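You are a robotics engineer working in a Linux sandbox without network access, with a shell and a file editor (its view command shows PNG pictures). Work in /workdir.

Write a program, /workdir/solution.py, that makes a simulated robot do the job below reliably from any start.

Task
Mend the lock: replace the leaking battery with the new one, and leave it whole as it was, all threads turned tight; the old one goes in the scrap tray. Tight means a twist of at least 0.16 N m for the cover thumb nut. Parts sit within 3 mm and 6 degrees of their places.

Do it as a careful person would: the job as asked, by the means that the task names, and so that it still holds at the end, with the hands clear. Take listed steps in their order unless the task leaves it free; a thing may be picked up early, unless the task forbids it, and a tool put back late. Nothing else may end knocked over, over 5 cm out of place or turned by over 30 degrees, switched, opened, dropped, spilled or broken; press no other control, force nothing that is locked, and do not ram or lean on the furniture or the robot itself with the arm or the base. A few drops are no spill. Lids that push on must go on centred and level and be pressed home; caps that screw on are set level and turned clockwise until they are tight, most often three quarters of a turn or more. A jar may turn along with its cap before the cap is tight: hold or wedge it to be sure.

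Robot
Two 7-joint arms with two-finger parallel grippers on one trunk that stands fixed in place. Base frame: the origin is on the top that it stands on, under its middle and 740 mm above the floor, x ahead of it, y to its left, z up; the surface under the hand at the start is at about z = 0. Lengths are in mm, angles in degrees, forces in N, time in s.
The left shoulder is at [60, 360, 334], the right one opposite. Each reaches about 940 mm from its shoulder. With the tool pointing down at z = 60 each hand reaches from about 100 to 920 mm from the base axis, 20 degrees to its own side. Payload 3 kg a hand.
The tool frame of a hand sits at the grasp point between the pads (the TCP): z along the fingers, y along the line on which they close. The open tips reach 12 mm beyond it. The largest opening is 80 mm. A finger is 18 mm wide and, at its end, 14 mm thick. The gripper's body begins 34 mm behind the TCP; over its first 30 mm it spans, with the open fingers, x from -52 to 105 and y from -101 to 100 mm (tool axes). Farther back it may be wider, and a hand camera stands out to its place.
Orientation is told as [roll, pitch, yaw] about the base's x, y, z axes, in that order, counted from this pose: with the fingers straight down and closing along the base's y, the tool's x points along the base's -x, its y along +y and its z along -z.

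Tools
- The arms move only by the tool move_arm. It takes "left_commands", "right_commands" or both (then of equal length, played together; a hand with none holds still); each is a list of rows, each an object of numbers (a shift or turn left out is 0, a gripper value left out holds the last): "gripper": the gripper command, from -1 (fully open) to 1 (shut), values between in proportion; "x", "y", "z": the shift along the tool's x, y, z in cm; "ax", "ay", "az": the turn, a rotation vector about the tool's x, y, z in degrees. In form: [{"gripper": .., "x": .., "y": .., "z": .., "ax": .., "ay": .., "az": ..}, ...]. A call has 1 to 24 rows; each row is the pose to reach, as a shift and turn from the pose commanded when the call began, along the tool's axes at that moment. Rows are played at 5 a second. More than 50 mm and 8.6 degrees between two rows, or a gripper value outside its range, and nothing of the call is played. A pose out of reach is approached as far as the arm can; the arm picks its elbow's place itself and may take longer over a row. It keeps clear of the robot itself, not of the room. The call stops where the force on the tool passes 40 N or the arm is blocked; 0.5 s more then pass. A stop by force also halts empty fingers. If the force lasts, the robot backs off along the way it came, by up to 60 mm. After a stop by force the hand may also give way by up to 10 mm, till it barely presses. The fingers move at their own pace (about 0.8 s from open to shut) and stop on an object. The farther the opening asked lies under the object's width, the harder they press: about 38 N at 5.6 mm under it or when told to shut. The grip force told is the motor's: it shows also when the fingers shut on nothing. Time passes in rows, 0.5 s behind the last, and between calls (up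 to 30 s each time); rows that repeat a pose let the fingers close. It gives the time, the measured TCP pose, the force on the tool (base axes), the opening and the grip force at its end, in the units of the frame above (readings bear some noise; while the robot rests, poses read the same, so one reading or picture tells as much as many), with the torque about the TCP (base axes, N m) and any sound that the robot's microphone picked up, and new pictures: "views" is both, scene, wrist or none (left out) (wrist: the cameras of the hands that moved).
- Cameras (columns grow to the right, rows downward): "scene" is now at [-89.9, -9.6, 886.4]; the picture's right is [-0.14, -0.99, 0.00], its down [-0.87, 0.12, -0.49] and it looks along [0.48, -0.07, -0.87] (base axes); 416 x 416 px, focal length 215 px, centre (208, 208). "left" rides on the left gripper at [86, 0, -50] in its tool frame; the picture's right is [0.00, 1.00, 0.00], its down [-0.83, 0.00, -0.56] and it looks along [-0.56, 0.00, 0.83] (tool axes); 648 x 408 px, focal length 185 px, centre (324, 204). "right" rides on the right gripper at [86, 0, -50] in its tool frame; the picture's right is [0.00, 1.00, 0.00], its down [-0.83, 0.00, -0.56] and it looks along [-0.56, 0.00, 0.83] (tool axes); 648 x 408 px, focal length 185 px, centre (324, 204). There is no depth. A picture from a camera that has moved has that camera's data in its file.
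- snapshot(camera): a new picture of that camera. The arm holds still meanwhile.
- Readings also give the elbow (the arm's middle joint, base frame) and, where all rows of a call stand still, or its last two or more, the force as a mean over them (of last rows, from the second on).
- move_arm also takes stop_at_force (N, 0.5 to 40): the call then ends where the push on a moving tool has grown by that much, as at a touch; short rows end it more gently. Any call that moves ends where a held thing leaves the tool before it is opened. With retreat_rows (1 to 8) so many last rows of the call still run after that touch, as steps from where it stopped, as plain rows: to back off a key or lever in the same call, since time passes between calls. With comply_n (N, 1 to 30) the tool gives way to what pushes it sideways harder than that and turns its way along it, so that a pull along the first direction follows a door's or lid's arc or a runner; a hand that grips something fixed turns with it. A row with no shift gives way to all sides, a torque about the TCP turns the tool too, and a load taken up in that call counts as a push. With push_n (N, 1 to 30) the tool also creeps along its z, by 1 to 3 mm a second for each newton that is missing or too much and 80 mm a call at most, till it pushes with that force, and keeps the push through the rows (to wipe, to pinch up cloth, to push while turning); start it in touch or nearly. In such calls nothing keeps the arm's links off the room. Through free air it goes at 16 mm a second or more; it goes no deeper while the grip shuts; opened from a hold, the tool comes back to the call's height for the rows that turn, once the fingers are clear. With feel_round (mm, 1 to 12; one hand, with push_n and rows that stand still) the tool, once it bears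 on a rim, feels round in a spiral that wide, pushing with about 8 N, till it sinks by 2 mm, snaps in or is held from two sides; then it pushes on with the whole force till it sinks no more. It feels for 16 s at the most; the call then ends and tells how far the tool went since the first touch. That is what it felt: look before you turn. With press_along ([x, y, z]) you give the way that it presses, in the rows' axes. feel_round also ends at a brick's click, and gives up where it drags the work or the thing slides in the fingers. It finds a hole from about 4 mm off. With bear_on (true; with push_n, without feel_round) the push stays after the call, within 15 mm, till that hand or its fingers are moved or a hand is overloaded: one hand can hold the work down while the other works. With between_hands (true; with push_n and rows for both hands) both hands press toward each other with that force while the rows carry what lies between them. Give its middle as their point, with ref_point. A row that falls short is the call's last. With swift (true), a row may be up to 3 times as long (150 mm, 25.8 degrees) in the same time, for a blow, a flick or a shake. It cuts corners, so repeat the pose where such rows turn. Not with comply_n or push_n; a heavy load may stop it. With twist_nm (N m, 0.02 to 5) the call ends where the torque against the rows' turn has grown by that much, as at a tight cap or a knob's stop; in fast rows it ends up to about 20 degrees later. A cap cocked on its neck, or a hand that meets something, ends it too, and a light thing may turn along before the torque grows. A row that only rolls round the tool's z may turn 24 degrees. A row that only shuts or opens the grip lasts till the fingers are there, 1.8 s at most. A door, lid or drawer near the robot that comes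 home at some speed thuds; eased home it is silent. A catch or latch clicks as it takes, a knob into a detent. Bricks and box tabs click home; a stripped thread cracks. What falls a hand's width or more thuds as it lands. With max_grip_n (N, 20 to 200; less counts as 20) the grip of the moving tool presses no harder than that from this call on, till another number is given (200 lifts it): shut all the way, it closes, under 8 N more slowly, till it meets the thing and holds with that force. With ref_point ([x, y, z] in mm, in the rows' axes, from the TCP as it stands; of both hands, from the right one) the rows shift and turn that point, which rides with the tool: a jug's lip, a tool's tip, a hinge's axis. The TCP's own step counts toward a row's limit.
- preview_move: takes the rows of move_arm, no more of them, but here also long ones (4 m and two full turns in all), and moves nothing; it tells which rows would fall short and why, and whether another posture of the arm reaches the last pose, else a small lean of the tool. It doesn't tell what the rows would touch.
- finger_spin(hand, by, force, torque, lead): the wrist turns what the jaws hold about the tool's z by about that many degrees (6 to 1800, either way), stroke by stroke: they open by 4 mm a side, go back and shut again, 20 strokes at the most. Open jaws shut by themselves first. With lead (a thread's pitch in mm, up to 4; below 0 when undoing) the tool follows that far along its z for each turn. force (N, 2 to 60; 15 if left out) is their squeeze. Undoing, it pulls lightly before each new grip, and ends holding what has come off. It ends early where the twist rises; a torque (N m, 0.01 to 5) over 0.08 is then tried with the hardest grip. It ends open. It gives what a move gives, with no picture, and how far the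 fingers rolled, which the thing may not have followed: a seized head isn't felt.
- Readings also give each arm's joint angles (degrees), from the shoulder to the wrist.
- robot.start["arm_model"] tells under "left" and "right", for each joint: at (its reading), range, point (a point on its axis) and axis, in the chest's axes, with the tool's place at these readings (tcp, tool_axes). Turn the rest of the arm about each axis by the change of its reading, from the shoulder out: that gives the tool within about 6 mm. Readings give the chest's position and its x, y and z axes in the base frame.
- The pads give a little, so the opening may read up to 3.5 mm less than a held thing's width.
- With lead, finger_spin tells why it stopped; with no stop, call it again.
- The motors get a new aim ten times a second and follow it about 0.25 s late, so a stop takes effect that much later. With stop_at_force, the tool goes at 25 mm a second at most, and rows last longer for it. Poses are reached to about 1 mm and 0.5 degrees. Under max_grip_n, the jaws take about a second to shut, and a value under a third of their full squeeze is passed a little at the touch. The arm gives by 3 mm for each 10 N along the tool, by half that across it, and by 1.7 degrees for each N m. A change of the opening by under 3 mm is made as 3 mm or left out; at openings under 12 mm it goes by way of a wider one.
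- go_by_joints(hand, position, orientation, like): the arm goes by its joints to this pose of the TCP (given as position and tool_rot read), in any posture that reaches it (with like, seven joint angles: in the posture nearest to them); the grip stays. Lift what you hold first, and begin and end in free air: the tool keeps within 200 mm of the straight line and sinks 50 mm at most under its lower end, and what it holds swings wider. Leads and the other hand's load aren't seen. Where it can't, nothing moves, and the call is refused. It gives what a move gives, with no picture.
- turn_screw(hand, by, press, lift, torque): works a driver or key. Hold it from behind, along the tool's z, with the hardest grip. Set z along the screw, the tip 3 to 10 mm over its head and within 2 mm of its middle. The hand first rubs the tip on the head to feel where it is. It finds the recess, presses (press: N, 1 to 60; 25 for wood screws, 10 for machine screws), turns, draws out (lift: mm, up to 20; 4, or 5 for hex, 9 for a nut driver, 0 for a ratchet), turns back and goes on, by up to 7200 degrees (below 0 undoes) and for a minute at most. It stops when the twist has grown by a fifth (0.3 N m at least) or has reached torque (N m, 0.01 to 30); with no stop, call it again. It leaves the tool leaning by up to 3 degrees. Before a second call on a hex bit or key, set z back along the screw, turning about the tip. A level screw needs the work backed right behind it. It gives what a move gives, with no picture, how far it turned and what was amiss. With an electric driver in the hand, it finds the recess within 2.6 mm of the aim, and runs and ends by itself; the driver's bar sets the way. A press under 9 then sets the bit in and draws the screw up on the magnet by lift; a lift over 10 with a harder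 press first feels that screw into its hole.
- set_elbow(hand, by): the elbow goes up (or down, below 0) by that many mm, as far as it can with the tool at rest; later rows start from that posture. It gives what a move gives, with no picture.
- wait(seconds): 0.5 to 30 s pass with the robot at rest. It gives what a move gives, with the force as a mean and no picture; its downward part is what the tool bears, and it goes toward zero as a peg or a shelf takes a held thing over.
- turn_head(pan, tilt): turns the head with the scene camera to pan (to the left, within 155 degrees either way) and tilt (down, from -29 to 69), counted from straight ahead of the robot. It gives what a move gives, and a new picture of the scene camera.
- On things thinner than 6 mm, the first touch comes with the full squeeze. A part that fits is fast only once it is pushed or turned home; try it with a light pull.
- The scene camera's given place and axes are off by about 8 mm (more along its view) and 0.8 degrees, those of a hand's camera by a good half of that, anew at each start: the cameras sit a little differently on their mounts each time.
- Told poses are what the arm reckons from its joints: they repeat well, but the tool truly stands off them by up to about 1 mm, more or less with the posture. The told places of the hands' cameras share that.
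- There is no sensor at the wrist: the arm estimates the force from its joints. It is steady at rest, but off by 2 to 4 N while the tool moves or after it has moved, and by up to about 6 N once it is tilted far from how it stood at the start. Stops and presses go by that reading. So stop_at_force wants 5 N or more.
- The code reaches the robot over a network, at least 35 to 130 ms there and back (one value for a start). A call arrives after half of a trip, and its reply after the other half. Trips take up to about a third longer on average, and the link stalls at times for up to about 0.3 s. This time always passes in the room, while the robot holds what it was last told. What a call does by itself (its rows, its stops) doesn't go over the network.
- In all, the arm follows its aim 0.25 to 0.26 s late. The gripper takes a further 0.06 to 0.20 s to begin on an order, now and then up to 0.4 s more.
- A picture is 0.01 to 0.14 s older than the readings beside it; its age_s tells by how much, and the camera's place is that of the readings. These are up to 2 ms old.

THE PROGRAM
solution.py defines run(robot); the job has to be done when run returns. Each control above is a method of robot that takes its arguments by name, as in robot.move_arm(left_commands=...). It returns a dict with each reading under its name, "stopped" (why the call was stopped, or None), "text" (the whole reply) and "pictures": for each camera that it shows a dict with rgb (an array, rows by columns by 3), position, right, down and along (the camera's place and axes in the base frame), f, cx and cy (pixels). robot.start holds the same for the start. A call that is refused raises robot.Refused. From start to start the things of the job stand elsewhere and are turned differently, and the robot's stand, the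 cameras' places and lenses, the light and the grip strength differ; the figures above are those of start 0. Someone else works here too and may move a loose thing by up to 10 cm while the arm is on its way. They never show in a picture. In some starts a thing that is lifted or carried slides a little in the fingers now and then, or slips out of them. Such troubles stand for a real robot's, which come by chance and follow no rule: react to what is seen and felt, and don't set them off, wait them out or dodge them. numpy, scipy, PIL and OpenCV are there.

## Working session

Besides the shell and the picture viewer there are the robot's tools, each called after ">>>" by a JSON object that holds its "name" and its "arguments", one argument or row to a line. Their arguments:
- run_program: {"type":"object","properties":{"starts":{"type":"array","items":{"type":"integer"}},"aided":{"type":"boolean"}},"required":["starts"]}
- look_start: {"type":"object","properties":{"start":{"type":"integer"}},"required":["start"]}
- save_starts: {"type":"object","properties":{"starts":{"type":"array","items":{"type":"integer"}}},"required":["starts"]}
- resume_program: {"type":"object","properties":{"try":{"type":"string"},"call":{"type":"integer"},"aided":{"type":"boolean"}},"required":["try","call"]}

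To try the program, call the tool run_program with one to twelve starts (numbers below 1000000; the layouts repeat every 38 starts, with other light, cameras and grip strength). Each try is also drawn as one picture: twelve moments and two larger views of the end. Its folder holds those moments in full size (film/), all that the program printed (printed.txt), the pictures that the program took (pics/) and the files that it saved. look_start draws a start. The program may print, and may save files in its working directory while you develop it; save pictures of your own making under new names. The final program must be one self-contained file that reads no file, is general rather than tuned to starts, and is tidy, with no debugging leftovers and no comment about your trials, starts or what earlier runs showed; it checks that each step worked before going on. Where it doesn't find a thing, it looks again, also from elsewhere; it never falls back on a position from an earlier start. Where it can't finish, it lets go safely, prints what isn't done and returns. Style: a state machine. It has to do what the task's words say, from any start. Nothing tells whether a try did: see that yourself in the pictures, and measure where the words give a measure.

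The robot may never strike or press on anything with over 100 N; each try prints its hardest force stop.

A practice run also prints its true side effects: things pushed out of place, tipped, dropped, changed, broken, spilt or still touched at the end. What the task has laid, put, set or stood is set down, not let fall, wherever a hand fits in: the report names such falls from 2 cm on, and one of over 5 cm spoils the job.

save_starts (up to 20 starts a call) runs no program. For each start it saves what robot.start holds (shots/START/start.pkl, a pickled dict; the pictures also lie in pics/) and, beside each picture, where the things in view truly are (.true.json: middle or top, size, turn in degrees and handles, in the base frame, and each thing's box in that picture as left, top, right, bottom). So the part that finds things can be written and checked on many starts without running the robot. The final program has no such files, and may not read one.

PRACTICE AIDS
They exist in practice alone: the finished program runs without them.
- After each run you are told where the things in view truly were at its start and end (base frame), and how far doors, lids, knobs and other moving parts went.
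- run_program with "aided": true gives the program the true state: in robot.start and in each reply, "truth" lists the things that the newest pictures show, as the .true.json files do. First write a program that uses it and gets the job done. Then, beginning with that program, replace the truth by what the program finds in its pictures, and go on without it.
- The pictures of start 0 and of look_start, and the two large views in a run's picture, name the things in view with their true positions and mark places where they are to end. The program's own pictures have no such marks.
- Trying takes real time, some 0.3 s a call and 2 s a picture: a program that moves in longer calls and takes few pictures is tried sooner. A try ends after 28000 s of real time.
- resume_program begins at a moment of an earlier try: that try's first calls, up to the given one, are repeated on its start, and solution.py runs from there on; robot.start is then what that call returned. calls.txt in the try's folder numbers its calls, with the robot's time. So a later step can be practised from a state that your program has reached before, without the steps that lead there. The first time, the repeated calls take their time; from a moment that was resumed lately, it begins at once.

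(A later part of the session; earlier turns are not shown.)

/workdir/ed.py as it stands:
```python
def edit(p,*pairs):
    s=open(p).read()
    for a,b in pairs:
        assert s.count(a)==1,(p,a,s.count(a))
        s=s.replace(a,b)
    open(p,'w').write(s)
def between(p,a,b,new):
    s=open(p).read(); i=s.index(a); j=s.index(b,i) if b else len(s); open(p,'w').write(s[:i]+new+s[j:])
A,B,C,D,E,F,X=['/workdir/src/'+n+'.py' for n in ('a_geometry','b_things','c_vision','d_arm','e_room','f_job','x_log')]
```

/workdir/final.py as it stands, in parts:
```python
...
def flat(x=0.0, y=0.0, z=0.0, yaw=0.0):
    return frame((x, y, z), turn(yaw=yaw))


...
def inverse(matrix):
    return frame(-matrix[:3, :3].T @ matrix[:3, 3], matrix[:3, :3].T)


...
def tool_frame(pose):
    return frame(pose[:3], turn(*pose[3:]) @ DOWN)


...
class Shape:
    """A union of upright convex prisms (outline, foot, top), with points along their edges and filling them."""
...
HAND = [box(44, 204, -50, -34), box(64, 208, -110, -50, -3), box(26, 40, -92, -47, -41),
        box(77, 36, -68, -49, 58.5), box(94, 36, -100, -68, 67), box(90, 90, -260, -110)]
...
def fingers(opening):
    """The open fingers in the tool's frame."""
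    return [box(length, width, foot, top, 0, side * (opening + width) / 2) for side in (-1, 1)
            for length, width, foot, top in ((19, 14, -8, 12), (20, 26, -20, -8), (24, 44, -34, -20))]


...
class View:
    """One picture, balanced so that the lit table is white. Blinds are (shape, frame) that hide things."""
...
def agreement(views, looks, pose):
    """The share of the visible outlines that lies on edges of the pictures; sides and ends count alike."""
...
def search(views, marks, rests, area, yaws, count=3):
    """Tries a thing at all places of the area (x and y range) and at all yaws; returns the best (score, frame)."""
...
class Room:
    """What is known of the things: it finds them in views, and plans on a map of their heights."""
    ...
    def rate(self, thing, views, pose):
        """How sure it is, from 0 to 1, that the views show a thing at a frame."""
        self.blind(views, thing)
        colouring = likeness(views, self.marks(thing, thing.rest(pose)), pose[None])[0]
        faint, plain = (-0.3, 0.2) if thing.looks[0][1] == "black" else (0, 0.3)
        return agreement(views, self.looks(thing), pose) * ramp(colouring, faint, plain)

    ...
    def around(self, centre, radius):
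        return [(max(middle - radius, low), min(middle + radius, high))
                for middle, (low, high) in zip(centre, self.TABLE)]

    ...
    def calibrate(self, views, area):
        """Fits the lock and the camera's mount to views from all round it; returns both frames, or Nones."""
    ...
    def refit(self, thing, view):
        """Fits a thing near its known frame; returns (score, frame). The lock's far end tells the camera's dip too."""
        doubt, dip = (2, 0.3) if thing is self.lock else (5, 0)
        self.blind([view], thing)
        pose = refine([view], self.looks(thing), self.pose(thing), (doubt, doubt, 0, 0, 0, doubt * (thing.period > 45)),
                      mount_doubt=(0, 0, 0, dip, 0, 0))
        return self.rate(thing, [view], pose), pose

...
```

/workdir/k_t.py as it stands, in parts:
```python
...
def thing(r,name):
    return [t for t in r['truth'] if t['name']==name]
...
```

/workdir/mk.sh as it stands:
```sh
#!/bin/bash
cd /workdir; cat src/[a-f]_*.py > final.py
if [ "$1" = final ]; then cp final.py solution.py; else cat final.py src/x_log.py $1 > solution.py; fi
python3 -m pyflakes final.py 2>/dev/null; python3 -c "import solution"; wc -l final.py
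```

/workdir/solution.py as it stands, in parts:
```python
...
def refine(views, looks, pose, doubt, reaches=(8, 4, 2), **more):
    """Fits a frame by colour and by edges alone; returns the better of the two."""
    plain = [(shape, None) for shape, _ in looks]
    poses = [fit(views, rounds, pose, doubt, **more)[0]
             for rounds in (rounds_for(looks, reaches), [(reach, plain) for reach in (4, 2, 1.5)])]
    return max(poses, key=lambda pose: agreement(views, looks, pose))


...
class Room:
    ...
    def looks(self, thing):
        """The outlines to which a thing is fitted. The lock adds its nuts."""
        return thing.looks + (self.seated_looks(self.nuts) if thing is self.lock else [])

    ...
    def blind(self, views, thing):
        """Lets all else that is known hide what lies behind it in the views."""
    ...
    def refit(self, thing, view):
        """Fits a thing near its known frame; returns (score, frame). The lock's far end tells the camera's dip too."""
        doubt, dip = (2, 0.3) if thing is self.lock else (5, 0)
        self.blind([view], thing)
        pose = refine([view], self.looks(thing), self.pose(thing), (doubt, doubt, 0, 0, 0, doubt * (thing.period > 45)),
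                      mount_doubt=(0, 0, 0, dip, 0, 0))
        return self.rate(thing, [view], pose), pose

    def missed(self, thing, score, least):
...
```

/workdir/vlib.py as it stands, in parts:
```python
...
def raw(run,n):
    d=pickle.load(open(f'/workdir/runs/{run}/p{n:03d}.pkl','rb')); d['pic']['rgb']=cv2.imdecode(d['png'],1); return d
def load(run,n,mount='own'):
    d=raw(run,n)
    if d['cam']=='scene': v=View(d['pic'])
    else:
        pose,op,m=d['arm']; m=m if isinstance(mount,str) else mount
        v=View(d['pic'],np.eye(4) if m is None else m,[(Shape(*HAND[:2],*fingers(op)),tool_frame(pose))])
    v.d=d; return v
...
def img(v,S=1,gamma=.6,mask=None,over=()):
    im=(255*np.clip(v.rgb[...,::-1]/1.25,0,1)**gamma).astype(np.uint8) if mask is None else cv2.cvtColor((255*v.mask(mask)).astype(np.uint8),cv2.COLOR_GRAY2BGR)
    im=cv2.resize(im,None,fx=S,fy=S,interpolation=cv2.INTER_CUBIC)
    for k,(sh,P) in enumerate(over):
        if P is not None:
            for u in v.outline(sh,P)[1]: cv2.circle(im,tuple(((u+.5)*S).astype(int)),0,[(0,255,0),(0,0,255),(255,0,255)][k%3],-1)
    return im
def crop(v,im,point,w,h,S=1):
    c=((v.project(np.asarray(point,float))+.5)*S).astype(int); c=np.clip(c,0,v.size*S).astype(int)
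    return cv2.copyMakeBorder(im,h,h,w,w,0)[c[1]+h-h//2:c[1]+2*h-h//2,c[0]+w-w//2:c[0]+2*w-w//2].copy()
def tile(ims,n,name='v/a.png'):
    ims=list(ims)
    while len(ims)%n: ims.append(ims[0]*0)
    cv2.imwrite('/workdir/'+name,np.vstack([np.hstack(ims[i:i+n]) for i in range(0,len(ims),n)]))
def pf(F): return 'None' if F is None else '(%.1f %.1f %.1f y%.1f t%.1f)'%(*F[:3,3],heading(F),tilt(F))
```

```bash
cd /workdir; d=$(ls -d runs/*_start131 | tail -1); cut -c1-300 $d/log.txt; for s in 133 134; do echo $s; python3 - <<EOF
import json,glob
for f in sorted(glob.glob('runs/045_start$s/pics/*_left.json')):
    p=json.load(open(f)); print(f[-13:-10],[round(x) for x in p['position']],end='; ')
print()
EOF
done
```

```text
 591.6 #2    touch z86.8
 591.6 #2 RECOVER cover l
 592.6 #3 FREE cover l
 595.0 #4 LAY cover l
 604.5 #11    refit p1 scrap tray 0.69 moved (-3.4 -0.4 0.0 y-0.4 t0.0) ERR -3.4 -0.4 0.0 y-0.4 tilt 0
 604.5 #11    refit p1 far nut 0.75 moved (-7.8 5.3 0.0 y0.0 t0.0) ERR 1.1 0.5 0.0 y13.0 tilt 0
 604.5 #11    held p1 0.98 d -0.7 0.1 a-0.1 op 57.8 ERR -1.0 0.1 0.9 y-0.3 tilt 0
 606.0 #12    goal [411.1, 359.1, 33.3, 0.0, 0.0, -38.3]
 609.4 #13    touch z33.7
 609.4 #13 RELEASE cover l
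 612.1 #16    refit p2 cover 0.97 moved (1.0 0.9 0.0 y-0.2 t0.0) ERR -0.1 0.6 0.0 y-0.6 tilt 0
 612.1 #16 FIND lock l
 626.5 #30    recog p5 3 lock (207.8 -100.6 0.0 y-58.3 t0.0) 0.84 3.1s
 626.5 #30    settle lock table t0 ERR 0.1 0.9 0.0 y-0.3 tilt 0
 626.5 #30 REACH cover l
 639.1 #37    refit p6 cover 0.98 moved (-0.2 -0.0 0.0 y-0.0 t0.0) ERR -0.3 0.6 0.0 y-0.6 tilt 0
 639.1 #37 GRASP cover l
 644.7 #40 LIFT cover l
 644.7 #41    held p7 0.98 d -0.6 -0.4 a-0.3 op 57.8 ERR -1.1 0.4 0.0 y-0.6 tilt 0
 646.3 #42 SEAT cover l
 655.4 #49    held p8 0.98 d -0.4 -0.1 a-0.3 op 57.8 ERR -1.3 0.4 0.4 y-0.2 tilt 0
 656.7 #50    goal [207.8, -100.6, 68.2, 0.0, 0.0, -58.3]
 660.0 #51    touch z68.2
 660.0 #51 FASTEN cover l
 660.0 #51 RELEASE cover l
 662.5 #54    refit p9 lock 0.89 moved (1.7 -0.1 0.0 y0.1 t0.0) ERR 1.7 0.8 0.0 y-0.1 tilt 0
 662.5 #54    refit p9 cover 1.00 moved (-1.1 0.7 0.0 y-0.2 t0.0) ERR 0.1 0.6 0.0 y-0.3 tilt 0
133
000 [504, 36, 327]; 014 [119, -139, 220]; 019 [248, -36, 265]; 023 [270, -100, 230]; 030 [474, 269, 190]; 035 [348, 270, 226]; 040 [237, 106, 180]; 089 [341, -330, 144]; 094 [346, -336, 75]; 101 [619, 274, 111]; 110 [619, 272, 138]; 114 [285, -164, 220]; 119 [288, -164, 149]; 126 [601, 440, 123]; 132 [601, 440, 146]; 136 [280, -208, 208]; 141 [278, -206, 137]; 148 [305, 491, 112]; 154 [305, 492, 134]; 162 [256, -188, 207]; 207 [240, -170, 152]; 216 [470, 218, 110]; 221 [471, 219, 134]; 225 [241, 75, 208]; 250 [278, 62, 154]; 257 [299, 99, 111]; 262 [300, 100, 135]; 267 [220, -40, 188]; 271 [220, -40, 119]; 277 [455, 413, 128]; 283 [455, 413, 152]; 287 [223, -18, 192]; 291 [224, -16, 122]; 297 [517, 389, 111]; 303 [517, 388, 134]; 324 [122, -152, 220]; 329 [251, -49, 264]; 335 [273, -113, 231]; 343 [130, -108, 179]; 347 [256, 0, 225]; 351 [284, -61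, 189]; 376 [122, -152, 220]; 380 [250, -49, 266]; 386 [274, -113, 230]; 394 [130, -109, 180]; 398 [256, -1, 226]; 402 [285, -61, 190]; 426 [123, -152, 220]; 430 [251, -50, 265]; 435 [274, -113, 230]; 444 [130, -109, 181]; 448 [256, -1, 226]; 452 [284, -62, 191]; 491 [488, 132, 136]; 495 [488, 132, 66]; 501 [228, 9, 127]; 508 [228, 10, 177]; 513 [518, 390, 134]; 517 [517, 390, 64]; 523 [223, -16, 145]; 530 [224, -15, 192]; 534 [457, 414, 150]; 538 [456, 415, 81]; 544 [220, -39, 162]; 550 [220, -39, 188]; 554 [303, 98, 134]; 558 [303, 96, 64]; 563 [240, 75, 162]; 607 [162, 48, 208]; 611 [408, 204, 134]; 615 [407, 203, 65]; 621 [256, -187, 162]; 692 [210, -155, 210]; 697 [305, 492, 135]; 702 [305, 493, 65]; 708 [277, -207, 164]; 716 [278, -206, 210]; 723 [601, 437, 146]; 727 [600, 436, 77]; 735 [285, -165, 184]; 744 [283, -163, 222]; 
134
000 [455, 141, 317]; 012 [295, -176, 222]; 016 [406, -40, 266]; 023 [465, -88, 230]; 035 [188, 80, 180]; 039 [331, 230, 225]; 044 [458, 217, 190]; 144 [463, -169, 219]; 150 [465, -168, 149]; 158 [604, 438, 123]; 164 [604, 438, 146]; 170 [455, -211, 210]; 175 [455, -211, 140]; 180 [254, 26, 112]; 186 [253, 26, 135]; 193 [381, -153, 208]; 217 [416, -170, 154]; 222 [205, -96, 112]; 228 [205, -96, 134]; 232 [432, 74, 207]; 256 [468, 55, 153]; 262 [435, 483, 110]; 267 [435, 483, 134]; 271 [406, -41, 188]; 275 [406, -42, 119]; 281 [414, 411, 127]; 286 [414, 412, 152]; 290 [411, -20, 192]; 295 [412, -19, 122]; 300 [519, 371, 110]; 305 [519, 370, 134]; 327 [300, -176, 221]; 332 [409, -40, 265]; 336 [468, -88, 231]; 343 [311, -134, 181]; 347 [416, 9, 226]; 352 [482, -35, 190]; 387 [261, -146, 137]; 391 [263, -146, 66]; 398 [417, 9, 128]; 404 [416, 7, 178]; 408 [519, 371, 134]; 412 [520, 371, 64]; 418 [411, -16, 145]; 424 [410, -18, 191]; 428 [414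, 415, 151]; 432 [415, 414, 81]; 438 [406, -40, 161]; 443 [406, -40, 188]; 448 [436, 484, 134]; 452 [436, 483, 64]; 457 [432, 72, 162]; 506 [466, 57, 208]; 511 [203, -96, 135]; 517 [204, -97, 64]; 523 [381, -151, 162]; 571 [416, -168, 207]; 576 [251, 26, 136]; 580 [252, 25, 66]; 585 [455, -208, 164]; 593 [453, -208, 211]; 597 [604, 440, 145]; 601 [604, 439, 76]; 607 [465, -167, 183]; 616 [464, -165, 221]; 
```

```bash
cd /workdir && for s in 133 134; do echo $s; python3 - <<EOF
import json,glob
for f in sorted(glob.glob('runs/045_start$s/pics/*_right.json')):
    p=json.load(open(f)); print(f[-14:-11],[round(x) for x in p['position']],end='; ')
print()
EOF
done; python3 - <<'EOF'
from PIL import Image
import glob
fs=[f for f in sorted(glob.glob('/workdir/runs/045_start133/pics/*_right.png')) if int(f[-13:-10])>300][:3]+[f for f in sorted(glob.glob('/workdir/runs/045_start134/pics/*_right.png')) if int(f[-13:-10])>300][:1]
print(fs)
im=Image.new('RGB',(1296,816))
for i,f in enumerate(fs): im.paste(Image.open(f),((i%2)*648,(i//2)*408))
im.save('/workdir/v/a.png')
EOF
```

```text
133
000 [376, -368, 345]; 052 [158, -68, 220]; 057 [322, -210, 265]; 061 [447, -190, 230]; 066 [451, -523, 215]; 071 [346, -456, 245]; 075 [354, -269, 230]; 312 [198, -162, 178]; 362 [198, -162, 178]; 413 [198, -162, 178]; 464 [197, -162, 178]; 470 [197, -161, 107]; 475 [324, 84, 118]; 481 [322, 86, 140]; 
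134
000 [417, -308, 406]; 056 [303, -43, 221]; 060 [381, -208, 266]; 067 [472, -192, 230]; 072 [459, -499, 190]; 076 [351, -439, 225]; 081 [348, -251, 180]; 110 [268, -384, 175]; 115 [249, -358, 115]; 124 [232, -100, 154]; 130 [213, -73, 167]; 314 [377, -162, 177]; 363 [378, -159, 177]; 367 [377, -158, 108]; 372 [293, 61, 108]; 378 [292, 60, 140]; 
['/workdir/runs/045_start133/pics/312_right.png', '/workdir/runs/045_start133/pics/362_right.png', '/workdir/runs/045_start133/pics/413_right.png', '/workdir/runs/045_start134/pics/314_right.png']
```

View /workdir/v/a.png

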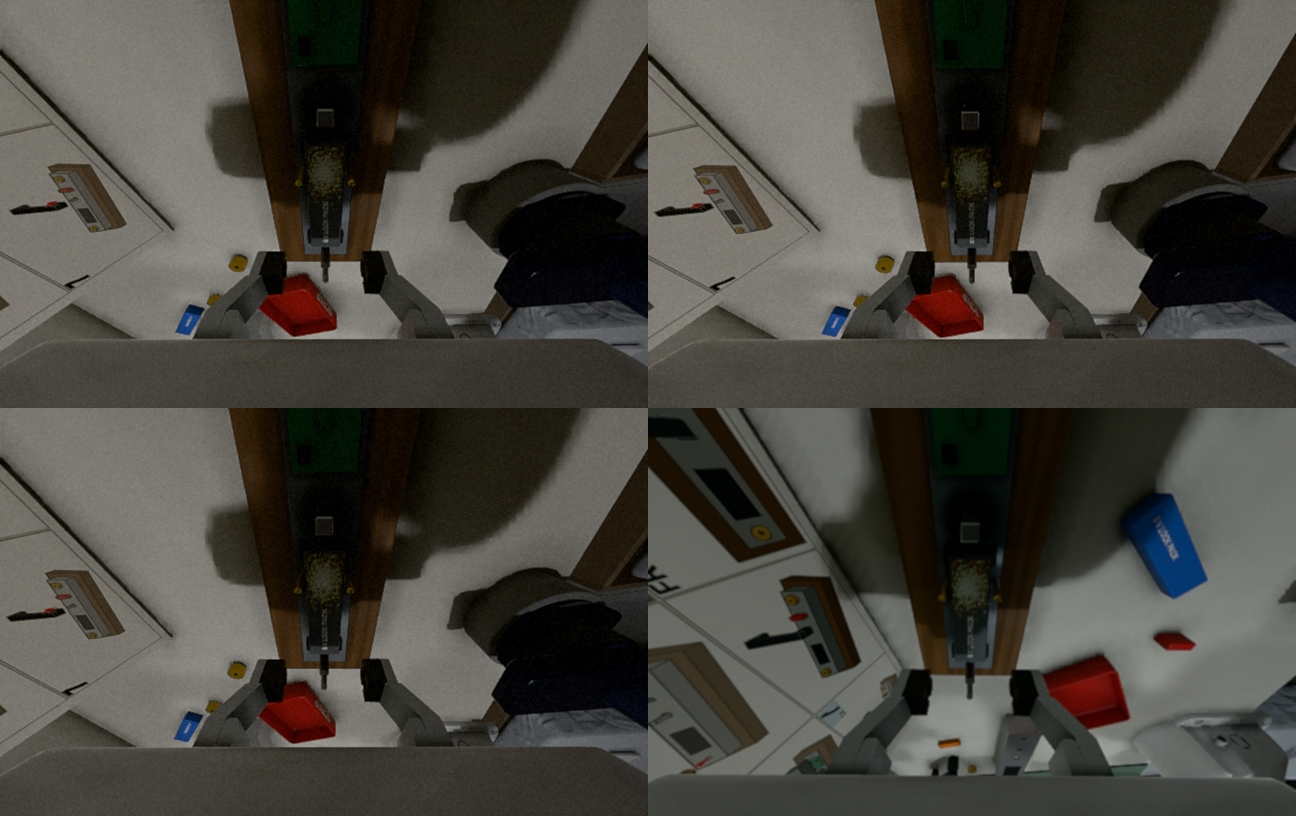

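```bash
cd /workdir && cat > q41.py <<'EOF'
from vlib import *
import json
from PIL import Image
def pic(run,n):
    p=json.load(open(f'runs/{run}/pics/{n}.json')); p['rgb']=np.array(Image.open(f'runs/{run}/pics/{n}.png').convert('RGB')); return p
d=raw('047_start131',1); v0=View(d['pic']); CM=inverse(tool_frame(d['arm'][0]))@v0.camera
def view(run,n,op,mount=np.eye(4)):
    p=pic(run,n); tool=View(p).camera@inverse(CM)
    v=View(p,mount,[(Shape(*HAND[:2],*fingers(op)),tool)]); v.tool=tool; return v
if __name__=='__main__':
  ims=[]
  for run,lock,cal,hov in (('045_start133',(205,-121,0,-100),('052','057','061'),('312','362','413','464')),('045_start134',(388,-123,0,-103),('056','060','067'),('314','363'))):
    room=Room(); room.lock.pose=flat(*lock)
    vs=[view(run,n+'_right',80) for n in cal]
    pose,mount=room.calibrate(vs,room.around(np.array(lock[:2],float),150)); print(pf(pose),np.round(mount[:3,3],1))
    for n in hov:
        room.lock.pose=pose; room.lock.place='table'
        for p in room.outer: p.place,p.pose='table',flat(900,900)
        v=view(run,n+'_right',44,mount)
        s,P=room.refit(room.lock,v); print(n,'lock %.2f'%s,pf(inverse(pose)@P),end=' '); room.lock.pose=P
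        K=room.pose(room.old); s,P=room.refit(room.old,v); print('old %.2f'%s,pf(inverse(K)@P),'at seat %.2f'%room.rate(room.old,[v],K),'agree %.2f'%agreement([v],room.old.looks,K))
        ims.append(crop(v,img(v,3,over=[(room.old.shape,K),(room.old.shape,P)]),K[:3,3],300,500,3))
  tile(ims,6)
EOF
python3 q41.py; python3 - <<'EOF'
import glob,re
import numpy as np
R=[]
for f in sorted(glob.glob('/workdir/runs/03*/log.txt')):
    st=''
    for l in open(f):
        m=re.search(r'#\d+ ([A-Z]{3,}) (.*)',l)
        if m: st=m.group(1)+' '+m.group(2)
        m=re.search(r'refit p\d+ old battery (\S+) moved \((\S+) (\S+)',l)
        if m and st.startswith('REACH'): R.append((st[-1],float(m.group(1)),float(m.group(2)),float(m.group(3)),f[14:26]))
for a in 'lr':
    r=[x for x in R if x[0]==a]; print(a,len(r),sorted(x[1] for x in r)[:8],sorted(abs(x[2]) for x in r)[-8:])
EOF
```

```text
(204.2 -121.5 0.0 y-99.9 t0.0) [ 1.7  4.1 -9.9]
312 lock 0.97 (-0.5 -0.5 0.0 y-0.1 t0.0) old 0.50 (0.7 -0.2 0.0 y0.3 t0.0) at seat 0.45 agree 0.45
362 lock 0.98 (-0.2 -0.5 0.0 y-0.1 t0.0) old 0.06 (-10.9 -0.7 0.0 y-1.3 t0.0) at seat 0.47 agree 0.47
413 lock 0.97 (-0.2 -0.4 0.0 y-0.1 t0.0) old 0.53 (0.4 -0.3 0.0 y0.2 t0.0) at seat 0.49 agree 0.49
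464 lock 0.96 (0.1 -0.3 0.0 y-0.1 t0.0) old 0.49 (0.2 -0.2 0.0 y0.2 t0.0) at seat 0.49 agree 0.49
(386.4 -123.0 0.0 y-103.9 t0.0) [ 1.9  0.9 -3. ]
314 lock 0.98 (-1.7 -0.4 0.0 y-0.1 t0.0) old 0.13 (-9.9 -0.3 0.0 y-1.2 t0.0) at seat 0.42 agree 0.42
363 lock 0.98 (-1.6 -0.6 0.0 y0.0 t0.0) old 0.48 (0.1 -0.6 0.0 y-1.7 t0.0) at seat 0.41 agree 0.41
l 28 [0.4, 0.42, 0.45, 0.46, 0.47, 0.47, 0.48, 0.5] [0.4, 0.5, 0.5, 0.7, 0.7, 0.7, 0.8, 2.6]
r 49 [0.13, 0.48, 0.49, 0.56, 0.57, 0.58, 0.59, 0.62] [0.9, 1.0, 1.0, 1.1, 1.2, 1.2, 1.8, 9.5]
```

View /workdir/v/a.png

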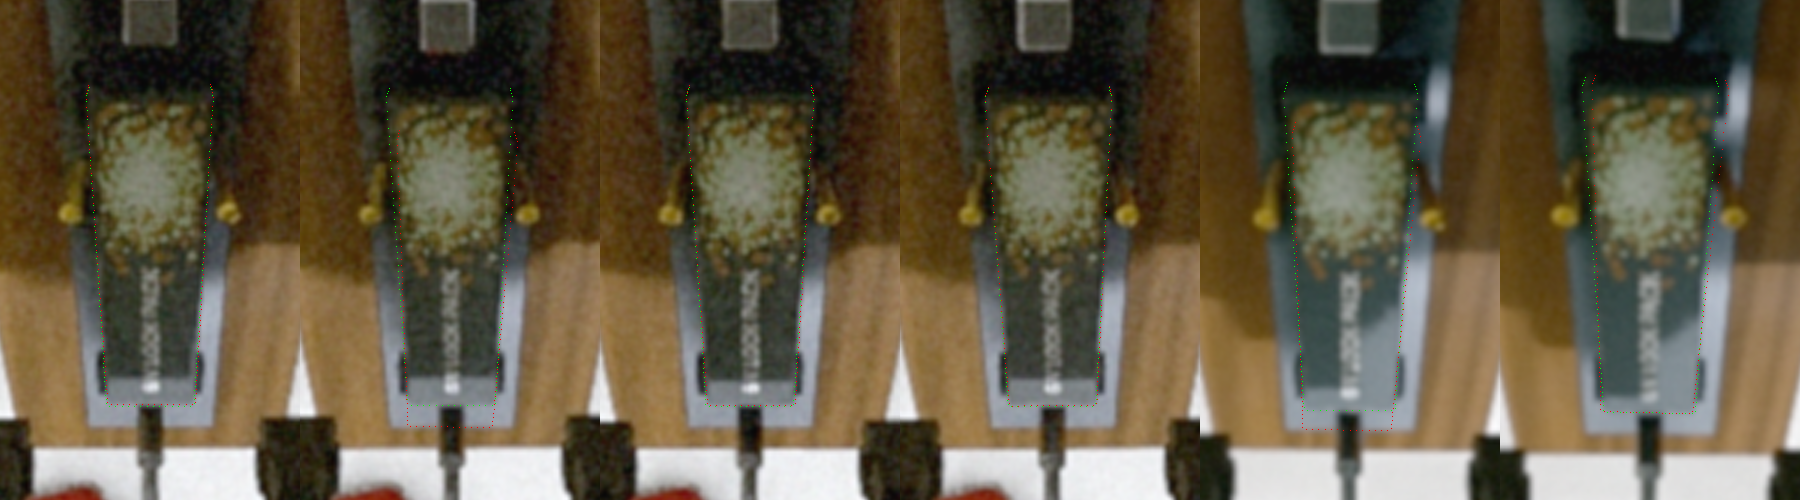

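```bash
cd /workdir && python3 - <<'EOF'
from ed import *
edit(E,('''        """Fits a thing near its known frame; returns (score, frame). The lock's far end tells the camera's dip too."""
        doubt, dip = (2, 0.3) if thing is self.lock else (5, 0)
        self.blind([view], thing)
        pose = refine([view], self.looks(thing), self.pose(thing), (doubt, doubt, 0, 0, 0, doubt * (thing.period > 45)),
                      mount_doubt=(0, 0, 0, dip, 0, 0))
        return self.rate(thing, [view], pose), pose
''','''        """Fits a thing near its known frame, which stands if the fit is much worse; returns (score, frame).

        The lock's far end tells the camera's dip too.
        """
        known, (doubt, dip) = self.pose(thing), (2, 0.3) if thing is self.lock else (5, 0)
        self.blind([view], thing)
        pose = refine([view], self.looks(thing), known, (doubt, doubt, 0, 0, 0, doubt * (thing.period > 45)),
                      mount_doubt=(0, 0, 0, dip, 0, 0))
        score, before = (self.rate(thing, [view], each) for each in (pose, known))
        return (score, pose) if score >= before / 2 else (before, known)
'''))
EOF
./mk.sh final && python3 q41.py && awk 'length>120{print FILENAME": "FNR}' solution.py; grep -n -i -E "truth|pickle|open\(|debug|start[0-9]|RESUME|TODO|trial|earlier run" solution.py; diff old/solution_045.py solution.py; cp solution.py old/solution_057.py; mkdir -p old/src_057 && cp src/[a-f]_*.py old/src_057/
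```

```text
1788 final.py
(204.2 -121.5 0.0 y-99.9 t0.0) [ 1.7  4.1 -9.9]
312 lock 0.97 (-0.5 -0.5 0.0 y-0.1 t0.0) old 0.50 (0.7 -0.2 0.0 y0.3 t0.0) at seat 0.45 agree 0.45
362 lock 0.98 (-0.2 -0.5 0.0 y-0.1 t0.0) old 0.47 (0.0 0.0 0.0 y-0.0 t0.0) at seat 0.47 agree 0.47
413 lock 0.97 (-0.2 -0.4 0.0 y-0.1 t0.0) old 0.53 (0.4 -0.3 0.0 y0.2 t0.0) at seat 0.49 agree 0.49
464 lock 0.96 (0.1 -0.3 0.0 y-0.1 t0.0) old 0.49 (0.2 -0.2 0.0 y0.2 t0.0) at seat 0.49 agree 0.49
(386.4 -123.0 0.0 y-103.9 t0.0) [ 1.9  0.9 -3. ]
314 lock 0.98 (-1.7 -0.4 0.0 y-0.1 t0.0) old 0.42 (0.0 0.0 0.0 y-0.0 t0.0) at seat 0.42 agree 0.42
363 lock 0.98 (-1.6 -0.6 0.0 y0.0 t0.0) old 0.48 (0.1 -0.6 0.0 y-1.7 t0.0) at seat 0.41 agree 0.41
1037,1038c1037,1041
<         """Fits a thing near its known frame; returns (score, frame). The lock's far end tells the camera's dip too."""
<         doubt, dip = (2, 0.3) if thing is self.lock else (5, 0)
---
>         """Fits a thing near its known frame, which stands if the fit is much worse; returns (score, frame).
> 
>         The lock's far end tells the camera's dip too.
>         """
>         known, (doubt, dip) = self.pose(thing), (2, 0.3) if thing is self.lock else (5, 0)
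1040c1043
<         pose = refine([view], self.looks(thing), self.pose(thing), (doubt, doubt, 0, 0, 0, doubt * (thing.period > 45)),
---
>         pose = refine([view], self.looks(thing), known, (doubt, doubt, 0, 0, 0, doubt * (thing.period > 45)),
1042c1045,1046
<         return self.rate(thing, [view], pose), pose
---
>         score, before = (self.rate(thing, [view], each) for each in (pose, known))
>         return (score, pose) if score >= before / 2 else (before, known)
1202a1207
>     FREE = "draw it off pins on which it may sit askew"
1353a1359
>         askew = part.place == "loose" and not part.fastening and self.on_pins()
1354a1361,1362
>         if askew:
>             return State.FREE
1359a1368,1378
>     def free(self):
>         """Pulls gently, for a cocked part binds on its pins and would take the lock along."""
>         part, arm = self.part, self.arm
>         if not arm.touch(shifted(arm.aim, part.lead_in), force=12):
>             return State.LAY
>         self.follow_slide(self.look())
>         part.pose, part.place = tool_frame(arm.pose) @ self.grip.held, "astray"
>         if part is self.room.cover:
>             self.press_level()
>         raise Trouble("it was wedged on the lock")
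> 
1439,1440d1457
<             if arm.opening > 0.6 * self.grip.width:
<                 arm.unwind()
1442c1459,1465
<             if arm.opening > 0.6 * self.grip.width:
---
>             if arm.opening <= 0.6 * self.grip.width:
>                 part.place = "astray"
>             elif self.on_pins():
>                 return State.FREE
>             else:
>                 arm.unwind()
>                 part.pose = tool_frame(arm.pose) @ self.grip.held
1444d1466
<             part.place = "astray"
1478a1501,1505
>     def on_pins(self):
>         """Tells whether the part is about upright, and so near its seat that the lock's pins may be in it."""
>         off = inverse(self.room.lock.pose @ self.part.seat) @ self.part.pose
>         return np.hypot(*off[:2, 3]) < 8 and off[2, 3] < self.part.lead_in and tilt(off) < 10
> 
1693a1721,1730
> 
>     def press_level(self):
>         """Takes the cocked cover by its high end and presses that down."""
>         part, arm = self.part, self.arm
>         ends = apply(part.pose, part.grip[:3, 3] + [[-100, 0, 0], [100, 0, 0]])
>         goal = np.r_[max(ends, key=lambda end: end[2]), 0, 0, arm.aim[5]]
>         arm.grip(part.opening)
>         arm.go(shifted(arm.aim, 8), shifted(goal, 8), goal, speed=10)
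>         arm.grip(0)
>         arm.touch(shifted(goal, -part.lead_in), force=28)
```

>>> {"name": "run_program", "arguments": {
  "starts": [137,138,139,140,141,142,143,144,145,146,147,148]
}}

```text
start 137: the program ran to its end; ended at 660 s after 380 calls; force stops 0; side effects: none; picture: runs/057_start137/film.png
truly, at the start (base frame, mm): door lock middle [255.0, -131.0, 48.0], turned -97.0 degrees; new battery middle [325.0, -346.0, 15.0], turned -145.0 degrees; lock cover middle [255.0, -131.0, 55.0], turned -97.0 degrees; door lever middle [303.0, -163.0, 95.0], turned -97.0 degrees; lock scrap top [273.0, 134.0, 4.0], turned -109.0 degrees; leaflet middle [563.0, -46.0, 133.0], turned -77.0 degrees; parts board middle [288.0, -395.0, 4.0], turned -63.0 degrees; scrap tray middle [273.0, 134.0, 15.0], turned -109.0 degrees
truly, at the end (base frame, mm): door lock middle [255.0, -131.0, 48.0], turned -97.0 degrees; new battery middle [260.0, -82.0, 50.0], turned -97.0 degrees; battery clamp middle [257.0, -110.0, 63.0], turned -97.0 degrees; lock cover middle [340.0, 394.0, 18.0], turned -17.0 degrees; cover thumb nut middle [410.0, 298.0, 7.0], turned -137.0 degrees; cover thumb nut middle [380.0, 269.0, 7.0], turned -115.0 degrees; door lever middle [540.0, 442.0, 21.0], turned 83.0 degrees; leaking battery middle [273.0, 134.0, 13.0], turned 71.0 degrees; lock scrap top [273.0, 134.0, 4.0], turned -109.0 degrees
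LAY (cover): the left arm can't reach a place for it
LAY (cover): the left arm can't reach a place for it
LAY (cover): the left arm can't reach a place for it
LAY (cover): the left arm can't reach a place for it
LAY (cover): the left arm can't reach a place for it
LAY (cover): the left arm can't reach a place for it
LAY (cover): the left arm can't reach a place for it
LAY (cover): the left arm can't reach a place for it
LAY (cover): the left arm can't reach a place for it
LAY (cover): the left arm can't reach a place for it
LAY (cover): the left arm can't reach a place for it
LAY (cover): the left arm can't reach a place for it
LAY (cover): the left arm can't reach a place for it
The job is not done. The old battery is in the scrap tray, the new one is in the lock. Not fitted or not fast: lever, thumb turn, far nut, near nut, cover.

start 138: the program ran to its end; ended at 955 s after 570 calls; force stops 0; side effects: none; picture: runs/057_start138/film.png
truly, at the start (base frame, mm): door lock middle [139.0, -56.0, 48.0], turned -99.0 degrees; new battery middle [251.0, -297.0, 17.0], turned -5.0 degrees; lock cover middle [139.0, -56.0, 55.0], turned -99.0 degrees; door lever middle [185.0, -90.0, 95.0], turned -99.0 degrees; lock scrap top [345.0, 111.0, 4.0], turned 145.0 degrees; leaflet middle [592.0, -64.0, 133.0], turned -87.0 degrees; parts board middle [251.0, -341.0, 4.0], turned -126.0 degrees; scrap tray middle [345.0, 111.0, 15.0], turned 145.0 degrees
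truly, at the end (base frame, mm): door lock middle [138.0, -56.0, 48.0], turned -99.0 degrees; lock cover middle [138.0, -57.0, 55.0], turned -100.0 degrees; cover thumb nut middle [157.0, 58.0, 80.0], turned -177.0 degrees; cover thumb nut middle [118.0, -170.0, 80.0], turned 5.0 degrees; thumb turn middle [126.0, -125.0, 85.0], turned -100.0 degrees; door lever middle [184.0, -90.0, 95.0], turned -99.0 degrees; leaking battery middle [345.0, 112.0, 13.0], turned 145.0 degrees; lock scrap top [345.0, 111.0, 4.0], turned 145.0 degrees
SEAT (far nut): the left arm stopped: out of reach
The lock is whole with its new battery, and the old one lies in the scrap tray.

start 139: the program ran to its end; ended at 915 s after 550 calls; force stops 0; side effects: none; picture: runs/057_start139/film.png
truly, at the start (base frame, mm): door lock middle [199.0, -105.0, 48.0], turned -114.0 degrees; new battery middle [299.0, -386.0, 17.0], turned 90.0 degrees; lock cover middle [199.0, -105.0, 55.0], turned -114.0 degrees; door lever middle [235.0, -150.0, 95.0], turned -114.0 degrees; lock scrap top [348.0, 188.0, 4.0], turned -73.0 degrees; leaflet middle [580.0, -85.0, 133.0], turned -83.0 degrees; parts board middle [313.0, -414.0, 4.0], turned -83.0 degrees; scrap tray middle [348.0, 188.0, 15.0], turned -73.0 degrees
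truly, at the end (base frame, mm): door lock middle [197.0, -106.0, 48.0], turned -114.0 degrees; lock cover middle [196.0, -107.0, 55.0], turned -114.0 degrees; cover thumb nut middle [244.0, 0.0, 80.0], turned 161.0 degrees; cover thumb nut middle [150.0, -212.0, 80.0], turned 92.0 degrees; thumb turn middle [168.0, -170.0, 85.0], turned -114.0 degrees; door lever middle [233.0, -150.0, 95.0], turned -114.0 degrees; leaking battery middle [347.0, 189.0, 13.0], turned -73.0 degrees; lock scrap top [348.0, 188.0, 4.0], turned -73.0 degrees
The lock is whole with its new battery, and the old one lies in the scrap tray.

start 140: the program ran to its end; ended at 859 s after 625 calls; force stops 1, the hardest at 40 N; side effects: none; picture: runs/057_start140/film.png
truly, at the start (base frame, mm): door lock middle [179.0, -120.0, 48.0], turned -99.0 degrees; new battery middle [312.0, -425.0, 17.0], turned 160.0 degrees; lock cover middle [179.0, -120.0, 55.0], turned -99.0 degrees; door lever middle [226.0, -153.0, 95.0], turned -99.0 degrees; lock scrap top [347.0, 164.0, 4.0], turned -127.0 degrees; leaflet middle [557.0, -221.0, 133.0], turned -77.0 degrees; parts board middle [312.0, -383.0, 4.0], turned -100.0 degrees; scrap tray middle [347.0, 164.0, 15.0], turned -127.0 degrees
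truly, at the end (base frame, mm): door lock middle [151.0, -127.0, 48.0], turned -108.0 degrees; new battery middle [470.0, 149.0, 9.0], turned -159.0 degrees; lock cover middle [151.0, -127.0, 55.0], turned -108.0 degrees; cover thumb nut middle [115.0, -237.0, 86.0], turned 4.0 degrees; thumb turn middle [560.0, 225.0, 11.0], turned -59.0 degrees; door lever middle [469.0, 311.0, 21.0], turned -59.0 degrees; lock scrap top [347.0, 164.0, 4.0], turned -127.0 degrees; leaflet middle [557.0, -221.0, 133.0], turned -77.0 degrees
LAY (far nut): it slipped out of the fingers
UNSCREW (far nut): row 2 steps farther than a row can; nothing moved
UNSCREW (far nut): row 2 steps farther than a row can; nothing moved
UNSCREW (far nut): row 2 steps farther than a row can; nothing moved
UNSCREW (far nut): row 2 steps farther than a row can; nothing moved
UNSCREW (far nut): row 2 steps farther than a row can; nothing moved
UNSCREW (far nut): row 5 steps farther than a row can; nothing moved
UNSCREW (far nut): row 2 steps farther than a row can; nothing moved
UNSCREW (far nut): row 2 steps farther than a row can; nothing moved
UNSCREW (far nut): row 2 steps farther than a row can; nothing moved
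UNSCREW (far nut): row 2 steps farther than a row can; nothing moved
UNSCREW (far nut): row 2 steps farther than a row can; nothing moved
UNSCREW (far nut): row 2 steps farther than a row can; nothing moved
The job is not done. The old battery is not in the scrap tray, the new one is not in the lock. Not fitted or not fast: lever, thumb turn, far nut.

start 141: the program ran to its end; ended at 788 s after 487 calls; force stops 0; side effects: none; picture: runs/057_start141/film.png
truly, at the start (base frame, mm): door lock middle [270.0, -102.0, 48.0], turned -57.0 degrees; new battery middle [302.0, -347.0, 17.0], turned 44.0 degrees; lock cover middle [270.0, -102.0, 55.0], turned -57.0 degrees; door lever middle [328.0, -95.0, 95.0], turned -57.0 degrees; lock scrap top [345.0, 207.0, 4.0], turned -69.0 degrees; leaflet middle [591.0, -150.0, 133.0], turned -102.0 degrees; parts board middle [325.0, -371.0, 4.0], turned -59.0 degrees; scrap tray middle [345.0, 207.0, 15.0], turned -69.0 degrees
truly, at the end (base frame, mm): door lock middle [271.0, -99.0, 48.0], turned -57.0 degrees; lock cover middle [271.0, -98.0, 55.0], turned -57.0 degrees; cover thumb nut middle [207.0, -2.0, 80.0], turned -118.0 degrees; cover thumb nut middle [334.0, -196.0, 80.0], turned -119.0 degrees; thumb turn middle [309.0, -157.0, 85.0], turned -57.0 degrees; door lever middle [328.0, -92.0, 95.0], turned -57.0 degrees; leaking battery middle [345.0, 210.0, 13.0], turned -69.0 degrees; lock scrap top [345.0, 207.0, 4.0], turned -69.0 degrees; leaflet middle [591.0, -150.0, 133.0], turned -102.0 degrees
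The lock is whole with its new battery, and the old one lies in the scrap tray.

start 142: the program ran to its end; ended at 910 s after 541 calls; force stops 0; side effects: none; picture: runs/057_start142/film.png
truly, at the start (base frame, mm): door lock middle [242.0, -94.0, 48.0], turned -94.0 degrees; new battery middle [261.0, -431.0, 16.0], turned 164.0 degrees; lock cover middle [242.0, -94.0, 55.0], turned -94.0 degrees; thumb turn middle [238.0, -163.0, 85.0], turned -94.0 degrees; door lever middle [292.0, -123.0, 95.0], turned -94.0 degrees; lock scrap top [237.0, 177.0, 4.0], turned -109.0 degrees; leaflet middle [550.0, -123.0, 133.0], turned -88.0 degrees; parts board middle [231.0, -370.0, 4.0], turned -114.0 degrees; scrap tray middle [237.0, 177.0, 15.0], turned -109.0 degrees
truly, at the end (base frame, mm): door lock middle [242.0, -94.0, 48.0], turned -94.0 degrees; lock cover middle [242.0, -93.0, 55.0], turned -94.0 degrees; cover thumb nut middle [250.0, 22.0, 80.0], turned -171.0 degrees; cover thumb nut middle [235.0, -209.0, 80.0], turned -167.0 degrees; thumb turn middle [238.0, -163.0, 85.0], turned -93.0 degrees; door lever middle [292.0, -123.0, 95.0], turned -94.0 degrees; leaking battery middle [237.0, 178.0, 13.0], turned 71.0 degrees; lock scrap top [237.0, 177.0, 4.0], turned -109.0 degrees
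LAY (far nut): it slipped out of the fingers
The lock is whole with its new battery, and the old one lies in the scrap tray.

start 143: the program ran to its end; ended at 866 s after 529 calls; force stops 0; side effects: none; picture: runs/057_start143/film.png
truly, at the start (base frame, mm): door lock middle [294.0, -61.0, 48.0], turned -112.0 degrees; new battery middle [287.0, -290.0, 17.0], turned 87.0 degrees; lock cover middle [294.0, -61.0, 55.0], turned -112.0 degrees; cover thumb nut middle [250.0, -169.0, 80.0], turned -112.0 degrees; door lever middle [332.0, -105.0, 95.0], turned -112.0 degrees; lock scrap top [264.0, 210.0, 4.0], turned -78.0 degrees; leaflet middle [577.0, -186.0, 133.0], turned -91.0 degrees; scrap tray middle [264.0, 210.0, 15.0], turned -78.0 degrees
truly, at the end (base frame, mm): door lock middle [294.0, -60.0, 48.0], turned -112.0 degrees; lock cover middle [294.0, -61.0, 55.0], turned -112.0 degrees; cover thumb nut middle [337.0, 48.0, 80.0], turned 165.0 degrees; cover thumb nut middle [250.0, -167.0, 80.0], turned 144.0 degrees; thumb turn middle [267.0, -125.0, 85.0], turned -112.0 degrees; door lever middle [332.0, -103.0, 95.0], turned -112.0 degrees; leaking battery middle [265.0, 209.0, 13.0], turned 102.0 degrees; lock scrap top [264.0, 210.0, 4.0], turned -78.0 degrees; leaflet middle [577.0, -186.0, 133.0], turned -91.0 degrees
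The lock is whole with its new battery, and the old one lies in the scrap tray.

start 144: the program ran to its end; ended at 823 s after 505 calls; force stops 0; side effects: none; picture: runs/057_start144/film.png
truly, at the start (base frame, mm): door lock middle [262.0, -101.0, 48.0], turned -92.0 degrees; new battery middle [249.0, -414.0, 17.0], turned -162.0 degrees; lock cover middle [262.0, -101.0, 55.0], turned -92.0 degrees; door lever middle [313.0, -128.0, 95.0], turned -92.0 degrees; lock scrap top [348.0, 186.0, 4.0], turned -58.0 degrees; leaflet middle [529.0, -240.0, 133.0], turned -97.0 degrees; parts board middle [239.0, -380.0, 4.0], turned -116.0 degrees
truly, at the end (base frame, mm): door lock middle [263.0, -101.0, 48.0], turned -91.0 degrees; lock cover middle [262.0, -101.0, 55.0], turned -92.0 degrees; cover thumb nut middle [265.0, 15.0, 80.0], turned -166.0 degrees; cover thumb nut middle [260.0, -217.0, 80.0], turned -169.0 degrees; thumb turn middle [261.0, -171.0, 85.0], turned -91.0 degrees; door lever middle [314.0, -128.0, 95.0], turned -91.0 degrees; leaking battery middle [348.0, 188.0, 13.0], turned -58.0 degrees; lock scrap top [348.0, 186.0, 4.0], turned -58.0 degrees; leaflet middle [529.0, -240.0, 133.0], turned -97.0 degrees
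The lock is whole with its new battery, and the old one lies in the scrap tray.

start 145: the program ran to its end; ended at 639 s after 377 calls; force stops 0; side effects: none; picture: runs/057_start145/film.png
truly, at the start (base frame, mm): door lock middle [228.0, -105.0, 48.0], turned -51.0 degrees; new battery middle [251.0, -456.0, 16.0], turned -31.0 degrees; lock cover middle [228.0, -105.0, 55.0], turned -51.0 degrees; door lever middle [284.0, -93.0, 95.0], turned -51.0 degrees; lock scrap top [345.0, 171.0, 4.0], turned -119.0 degrees; leaflet middle [546.0, -171.0, 133.0], turned -81.0 degrees; parts board middle [311.0, -399.0, 4.0], turned -104.0 degrees; scrap tray middle [345.0, 171.0, 15.0], turned -119.0 degrees
truly, at the end (base frame, mm): door lock middle [228.0, -105.0, 48.0], turned -51.0 degrees; new battery middle [199.0, -67.0, 50.0], turned -52.0 degrees; battery clamp middle [215.0, -88.0, 63.0], turned -51.0 degrees; lock cover middle [337.0, 378.0, 18.0], turned -52.0 degrees; cover thumb nut middle [244.0, 75.0, 7.0], turned -81.0 degrees; thumb turn middle [485.0, 450.0, 11.0], turned -32.0 degrees; door lever middle [572.0, 373.0, 21.0], turned -32.0 degrees; leaking battery middle [339.0, 162.0, 13.0], turned 61.0 degrees; lock scrap top [345.0, 171.0, 4.0], turned -119.0 degrees; leaflet middle [546.0, -171.0, 133.0], turned -81.0 degrees
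LAY (cover): the left arm can't reach a place for it
LAY (cover): the left arm can't reach a place for it
LAY (cover): the left arm can't reach a place for it
LAY (cover): the left arm can't reach a place for it
LAY (cover): the left arm can't reach a place for it
LAY (cover): the left arm can't reach a place for it
LAY (cover): the left arm can't reach a place for it
LAY (cover): the left arm can't reach a place for it
LAY (cover): the left arm can't reach a place for it
LAY (cover): the left arm can't reach a place for it
LAY (cover): the left arm can't reach a place for it
LAY (cover): the left arm can't reach a place for it
LAY (cover): the left arm can't reach a place for it
The job is not done. The old battery is in the scrap tray, the new one is in the lock. Not fitted or not fast: lever, thumb turn, far nut, near nut, cover.

start 146: the program ran to its end; ended at 792 s after 494 calls; force stops 2, the hardest at 40 N; side effects: none; picture: runs/057_start146/film.png
truly, at the start (base frame, mm): door lock middle [232.0, -104.0, 48.0], turned -54.0 degrees; new battery middle [315.0, -356.0, 17.0], turned 171.0 degrees; lock cover middle [232.0, -104.0, 55.0], turned -54.0 degrees; cover thumb nut middle [300.0, -198.0, 80.0], turned -54.0 degrees; door lever middle [289.0, -95.0, 95.0], turned -54.0 degrees; lock scrap top [249.0, 151.0, 4.0], turned -98.0 degrees; leaflet middle [574.0, -118.0, 133.0], turned -102.0 degrees; parts board middle [279.0, -390.0, 4.0], turned -90.0 degrees
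truly, at the end (base frame, mm): door lock middle [234.0, -102.0, 48.0], turned -54.0 degrees; lock cover middle [234.0, -102.0, 55.0], turned -54.0 degrees; cover thumb nut middle [166.0, -8.0, 80.0], turned -22.0 degrees; cover thumb nut middle [302.0, -196.0, 80.0], turned 154.0 degrees; thumb turn middle [275.0, -158.0, 85.0], turned -55.0 degrees; door lever middle [291.0, -93.0, 95.0], turned -55.0 degrees; leaking battery middle [250.0, 152.0, 13.0], turned 83.0 degrees; lock scrap top [249.0, 151.0, 4.0], turned -98.0 degrees
The lock is whole with its new battery, and the old one lies in the scrap tray.

start 147: the program ran to its end; ended at 808 s after 496 calls; force stops 0; side effects: none; picture: runs/057_start147/film.png
truly, at the start (base frame, mm): door lock middle [282.0, -101.0, 48.0], turned -129.0 degrees; new battery middle [304.0, -443.0, 14.0], turned -174.0 degrees; lock cover middle [282.0, -101.0, 55.0], turned -129.0 degrees; cover thumb nut middle [355.0, -11.0, 80.0], turned -129.0 degrees; door lever middle [306.0, -154.0, 95.0], turned -129.0 degrees; lock scrap top [267.0, 154.0, 4.0], turned -105.0 degrees; leaflet middle [608.0, -177.0, 133.0], turned -95.0 degrees; parts board middle [329.0, -361.0, 4.0], turned -95.0 degrees; scrap tray middle [267.0, 154.0, 15.0], turned -105.0 degrees
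truly, at the end (base frame, mm): door lock middle [282.0, -99.0, 48.0], turned -129.0 degrees; lock cover middle [282.0, -100.0, 55.0], turned -129.0 degrees; cover thumb nut middle [354.0, -9.0, 80.0], turned 150.0 degrees; cover thumb nut middle [210.0, -190.0, 80.0], turned 156.0 degrees; thumb turn middle [238.0, -154.0, 85.0], turned -128.0 degrees; door lever middle [306.0, -152.0, 95.0], turned -129.0 degrees; leaking battery middle [267.0, 152.0, 13.0], turned 76.0 degrees; lock scrap top [267.0, 154.0, 4.0], turned -105.0 degrees; leaflet middle [608.0, -177.0, 133.0], turned -95.0 degrees
The lock is whole with its new battery, and the old one lies in the scrap tray.

start 148: the program ran to its end; ended at 907 s after 532 calls; force stops 0; side effects: none; picture: runs/057_start148/film.png
truly, at the start (base frame, mm): door lock middle [290.0, -121.0, 48.0], turned -125.0 degrees; new battery middle [276.0, -367.0, 16.0], turned 1.0 degrees; lock cover middle [290.0, -121.0, 55.0], turned -125.0 degrees; cover thumb nut middle [356.0, -26.0, 80.0], turned -125.0 degrees; door lever middle [317.0, -172.0, 95.0], turned -125.0 degrees; lock scrap top [315.0, 160.0, 4.0], turned -68.0 degrees; parts board middle [344.0, -387.0, 4.0], turned -62.0 degrees; leaflet middle [571.0, -156.0, 133.0], turned -90.0 degrees; scrap tray middle [315.0, 160.0, 15.0], turned -68.0 degrees
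truly, at the end (base frame, mm): door lock middle [290.0, -120.0, 48.0], turned -124.0 degrees; lock cover middle [290.0, -122.0, 55.0], turned -124.0 degrees; cover thumb nut middle [355.0, -24.0, 80.0], turned 173.0 degrees; cover thumb nut middle [224.0, -216.0, 80.0], turned 173.0 degrees; thumb turn middle [250.0, -178.0, 85.0], turned -124.0 degrees; door lever middle [318.0, -171.0, 95.0], turned -125.0 degrees; leaking battery middle [316.0, 158.0, 13.0], turned -68.0 degrees; lock scrap top [315.0, 160.0, 4.0], turned -68.0 degrees; leaflet middle [571.0, -156.0, 133.0], turned -90.0 degrees; parts board middle [344.0, -387.0, 4.0], turned -62.0 degrees
SEAT (lever): it slipped out of the fingers
The lock is whole with its new battery, and the old one lies in the scrap tray.
```

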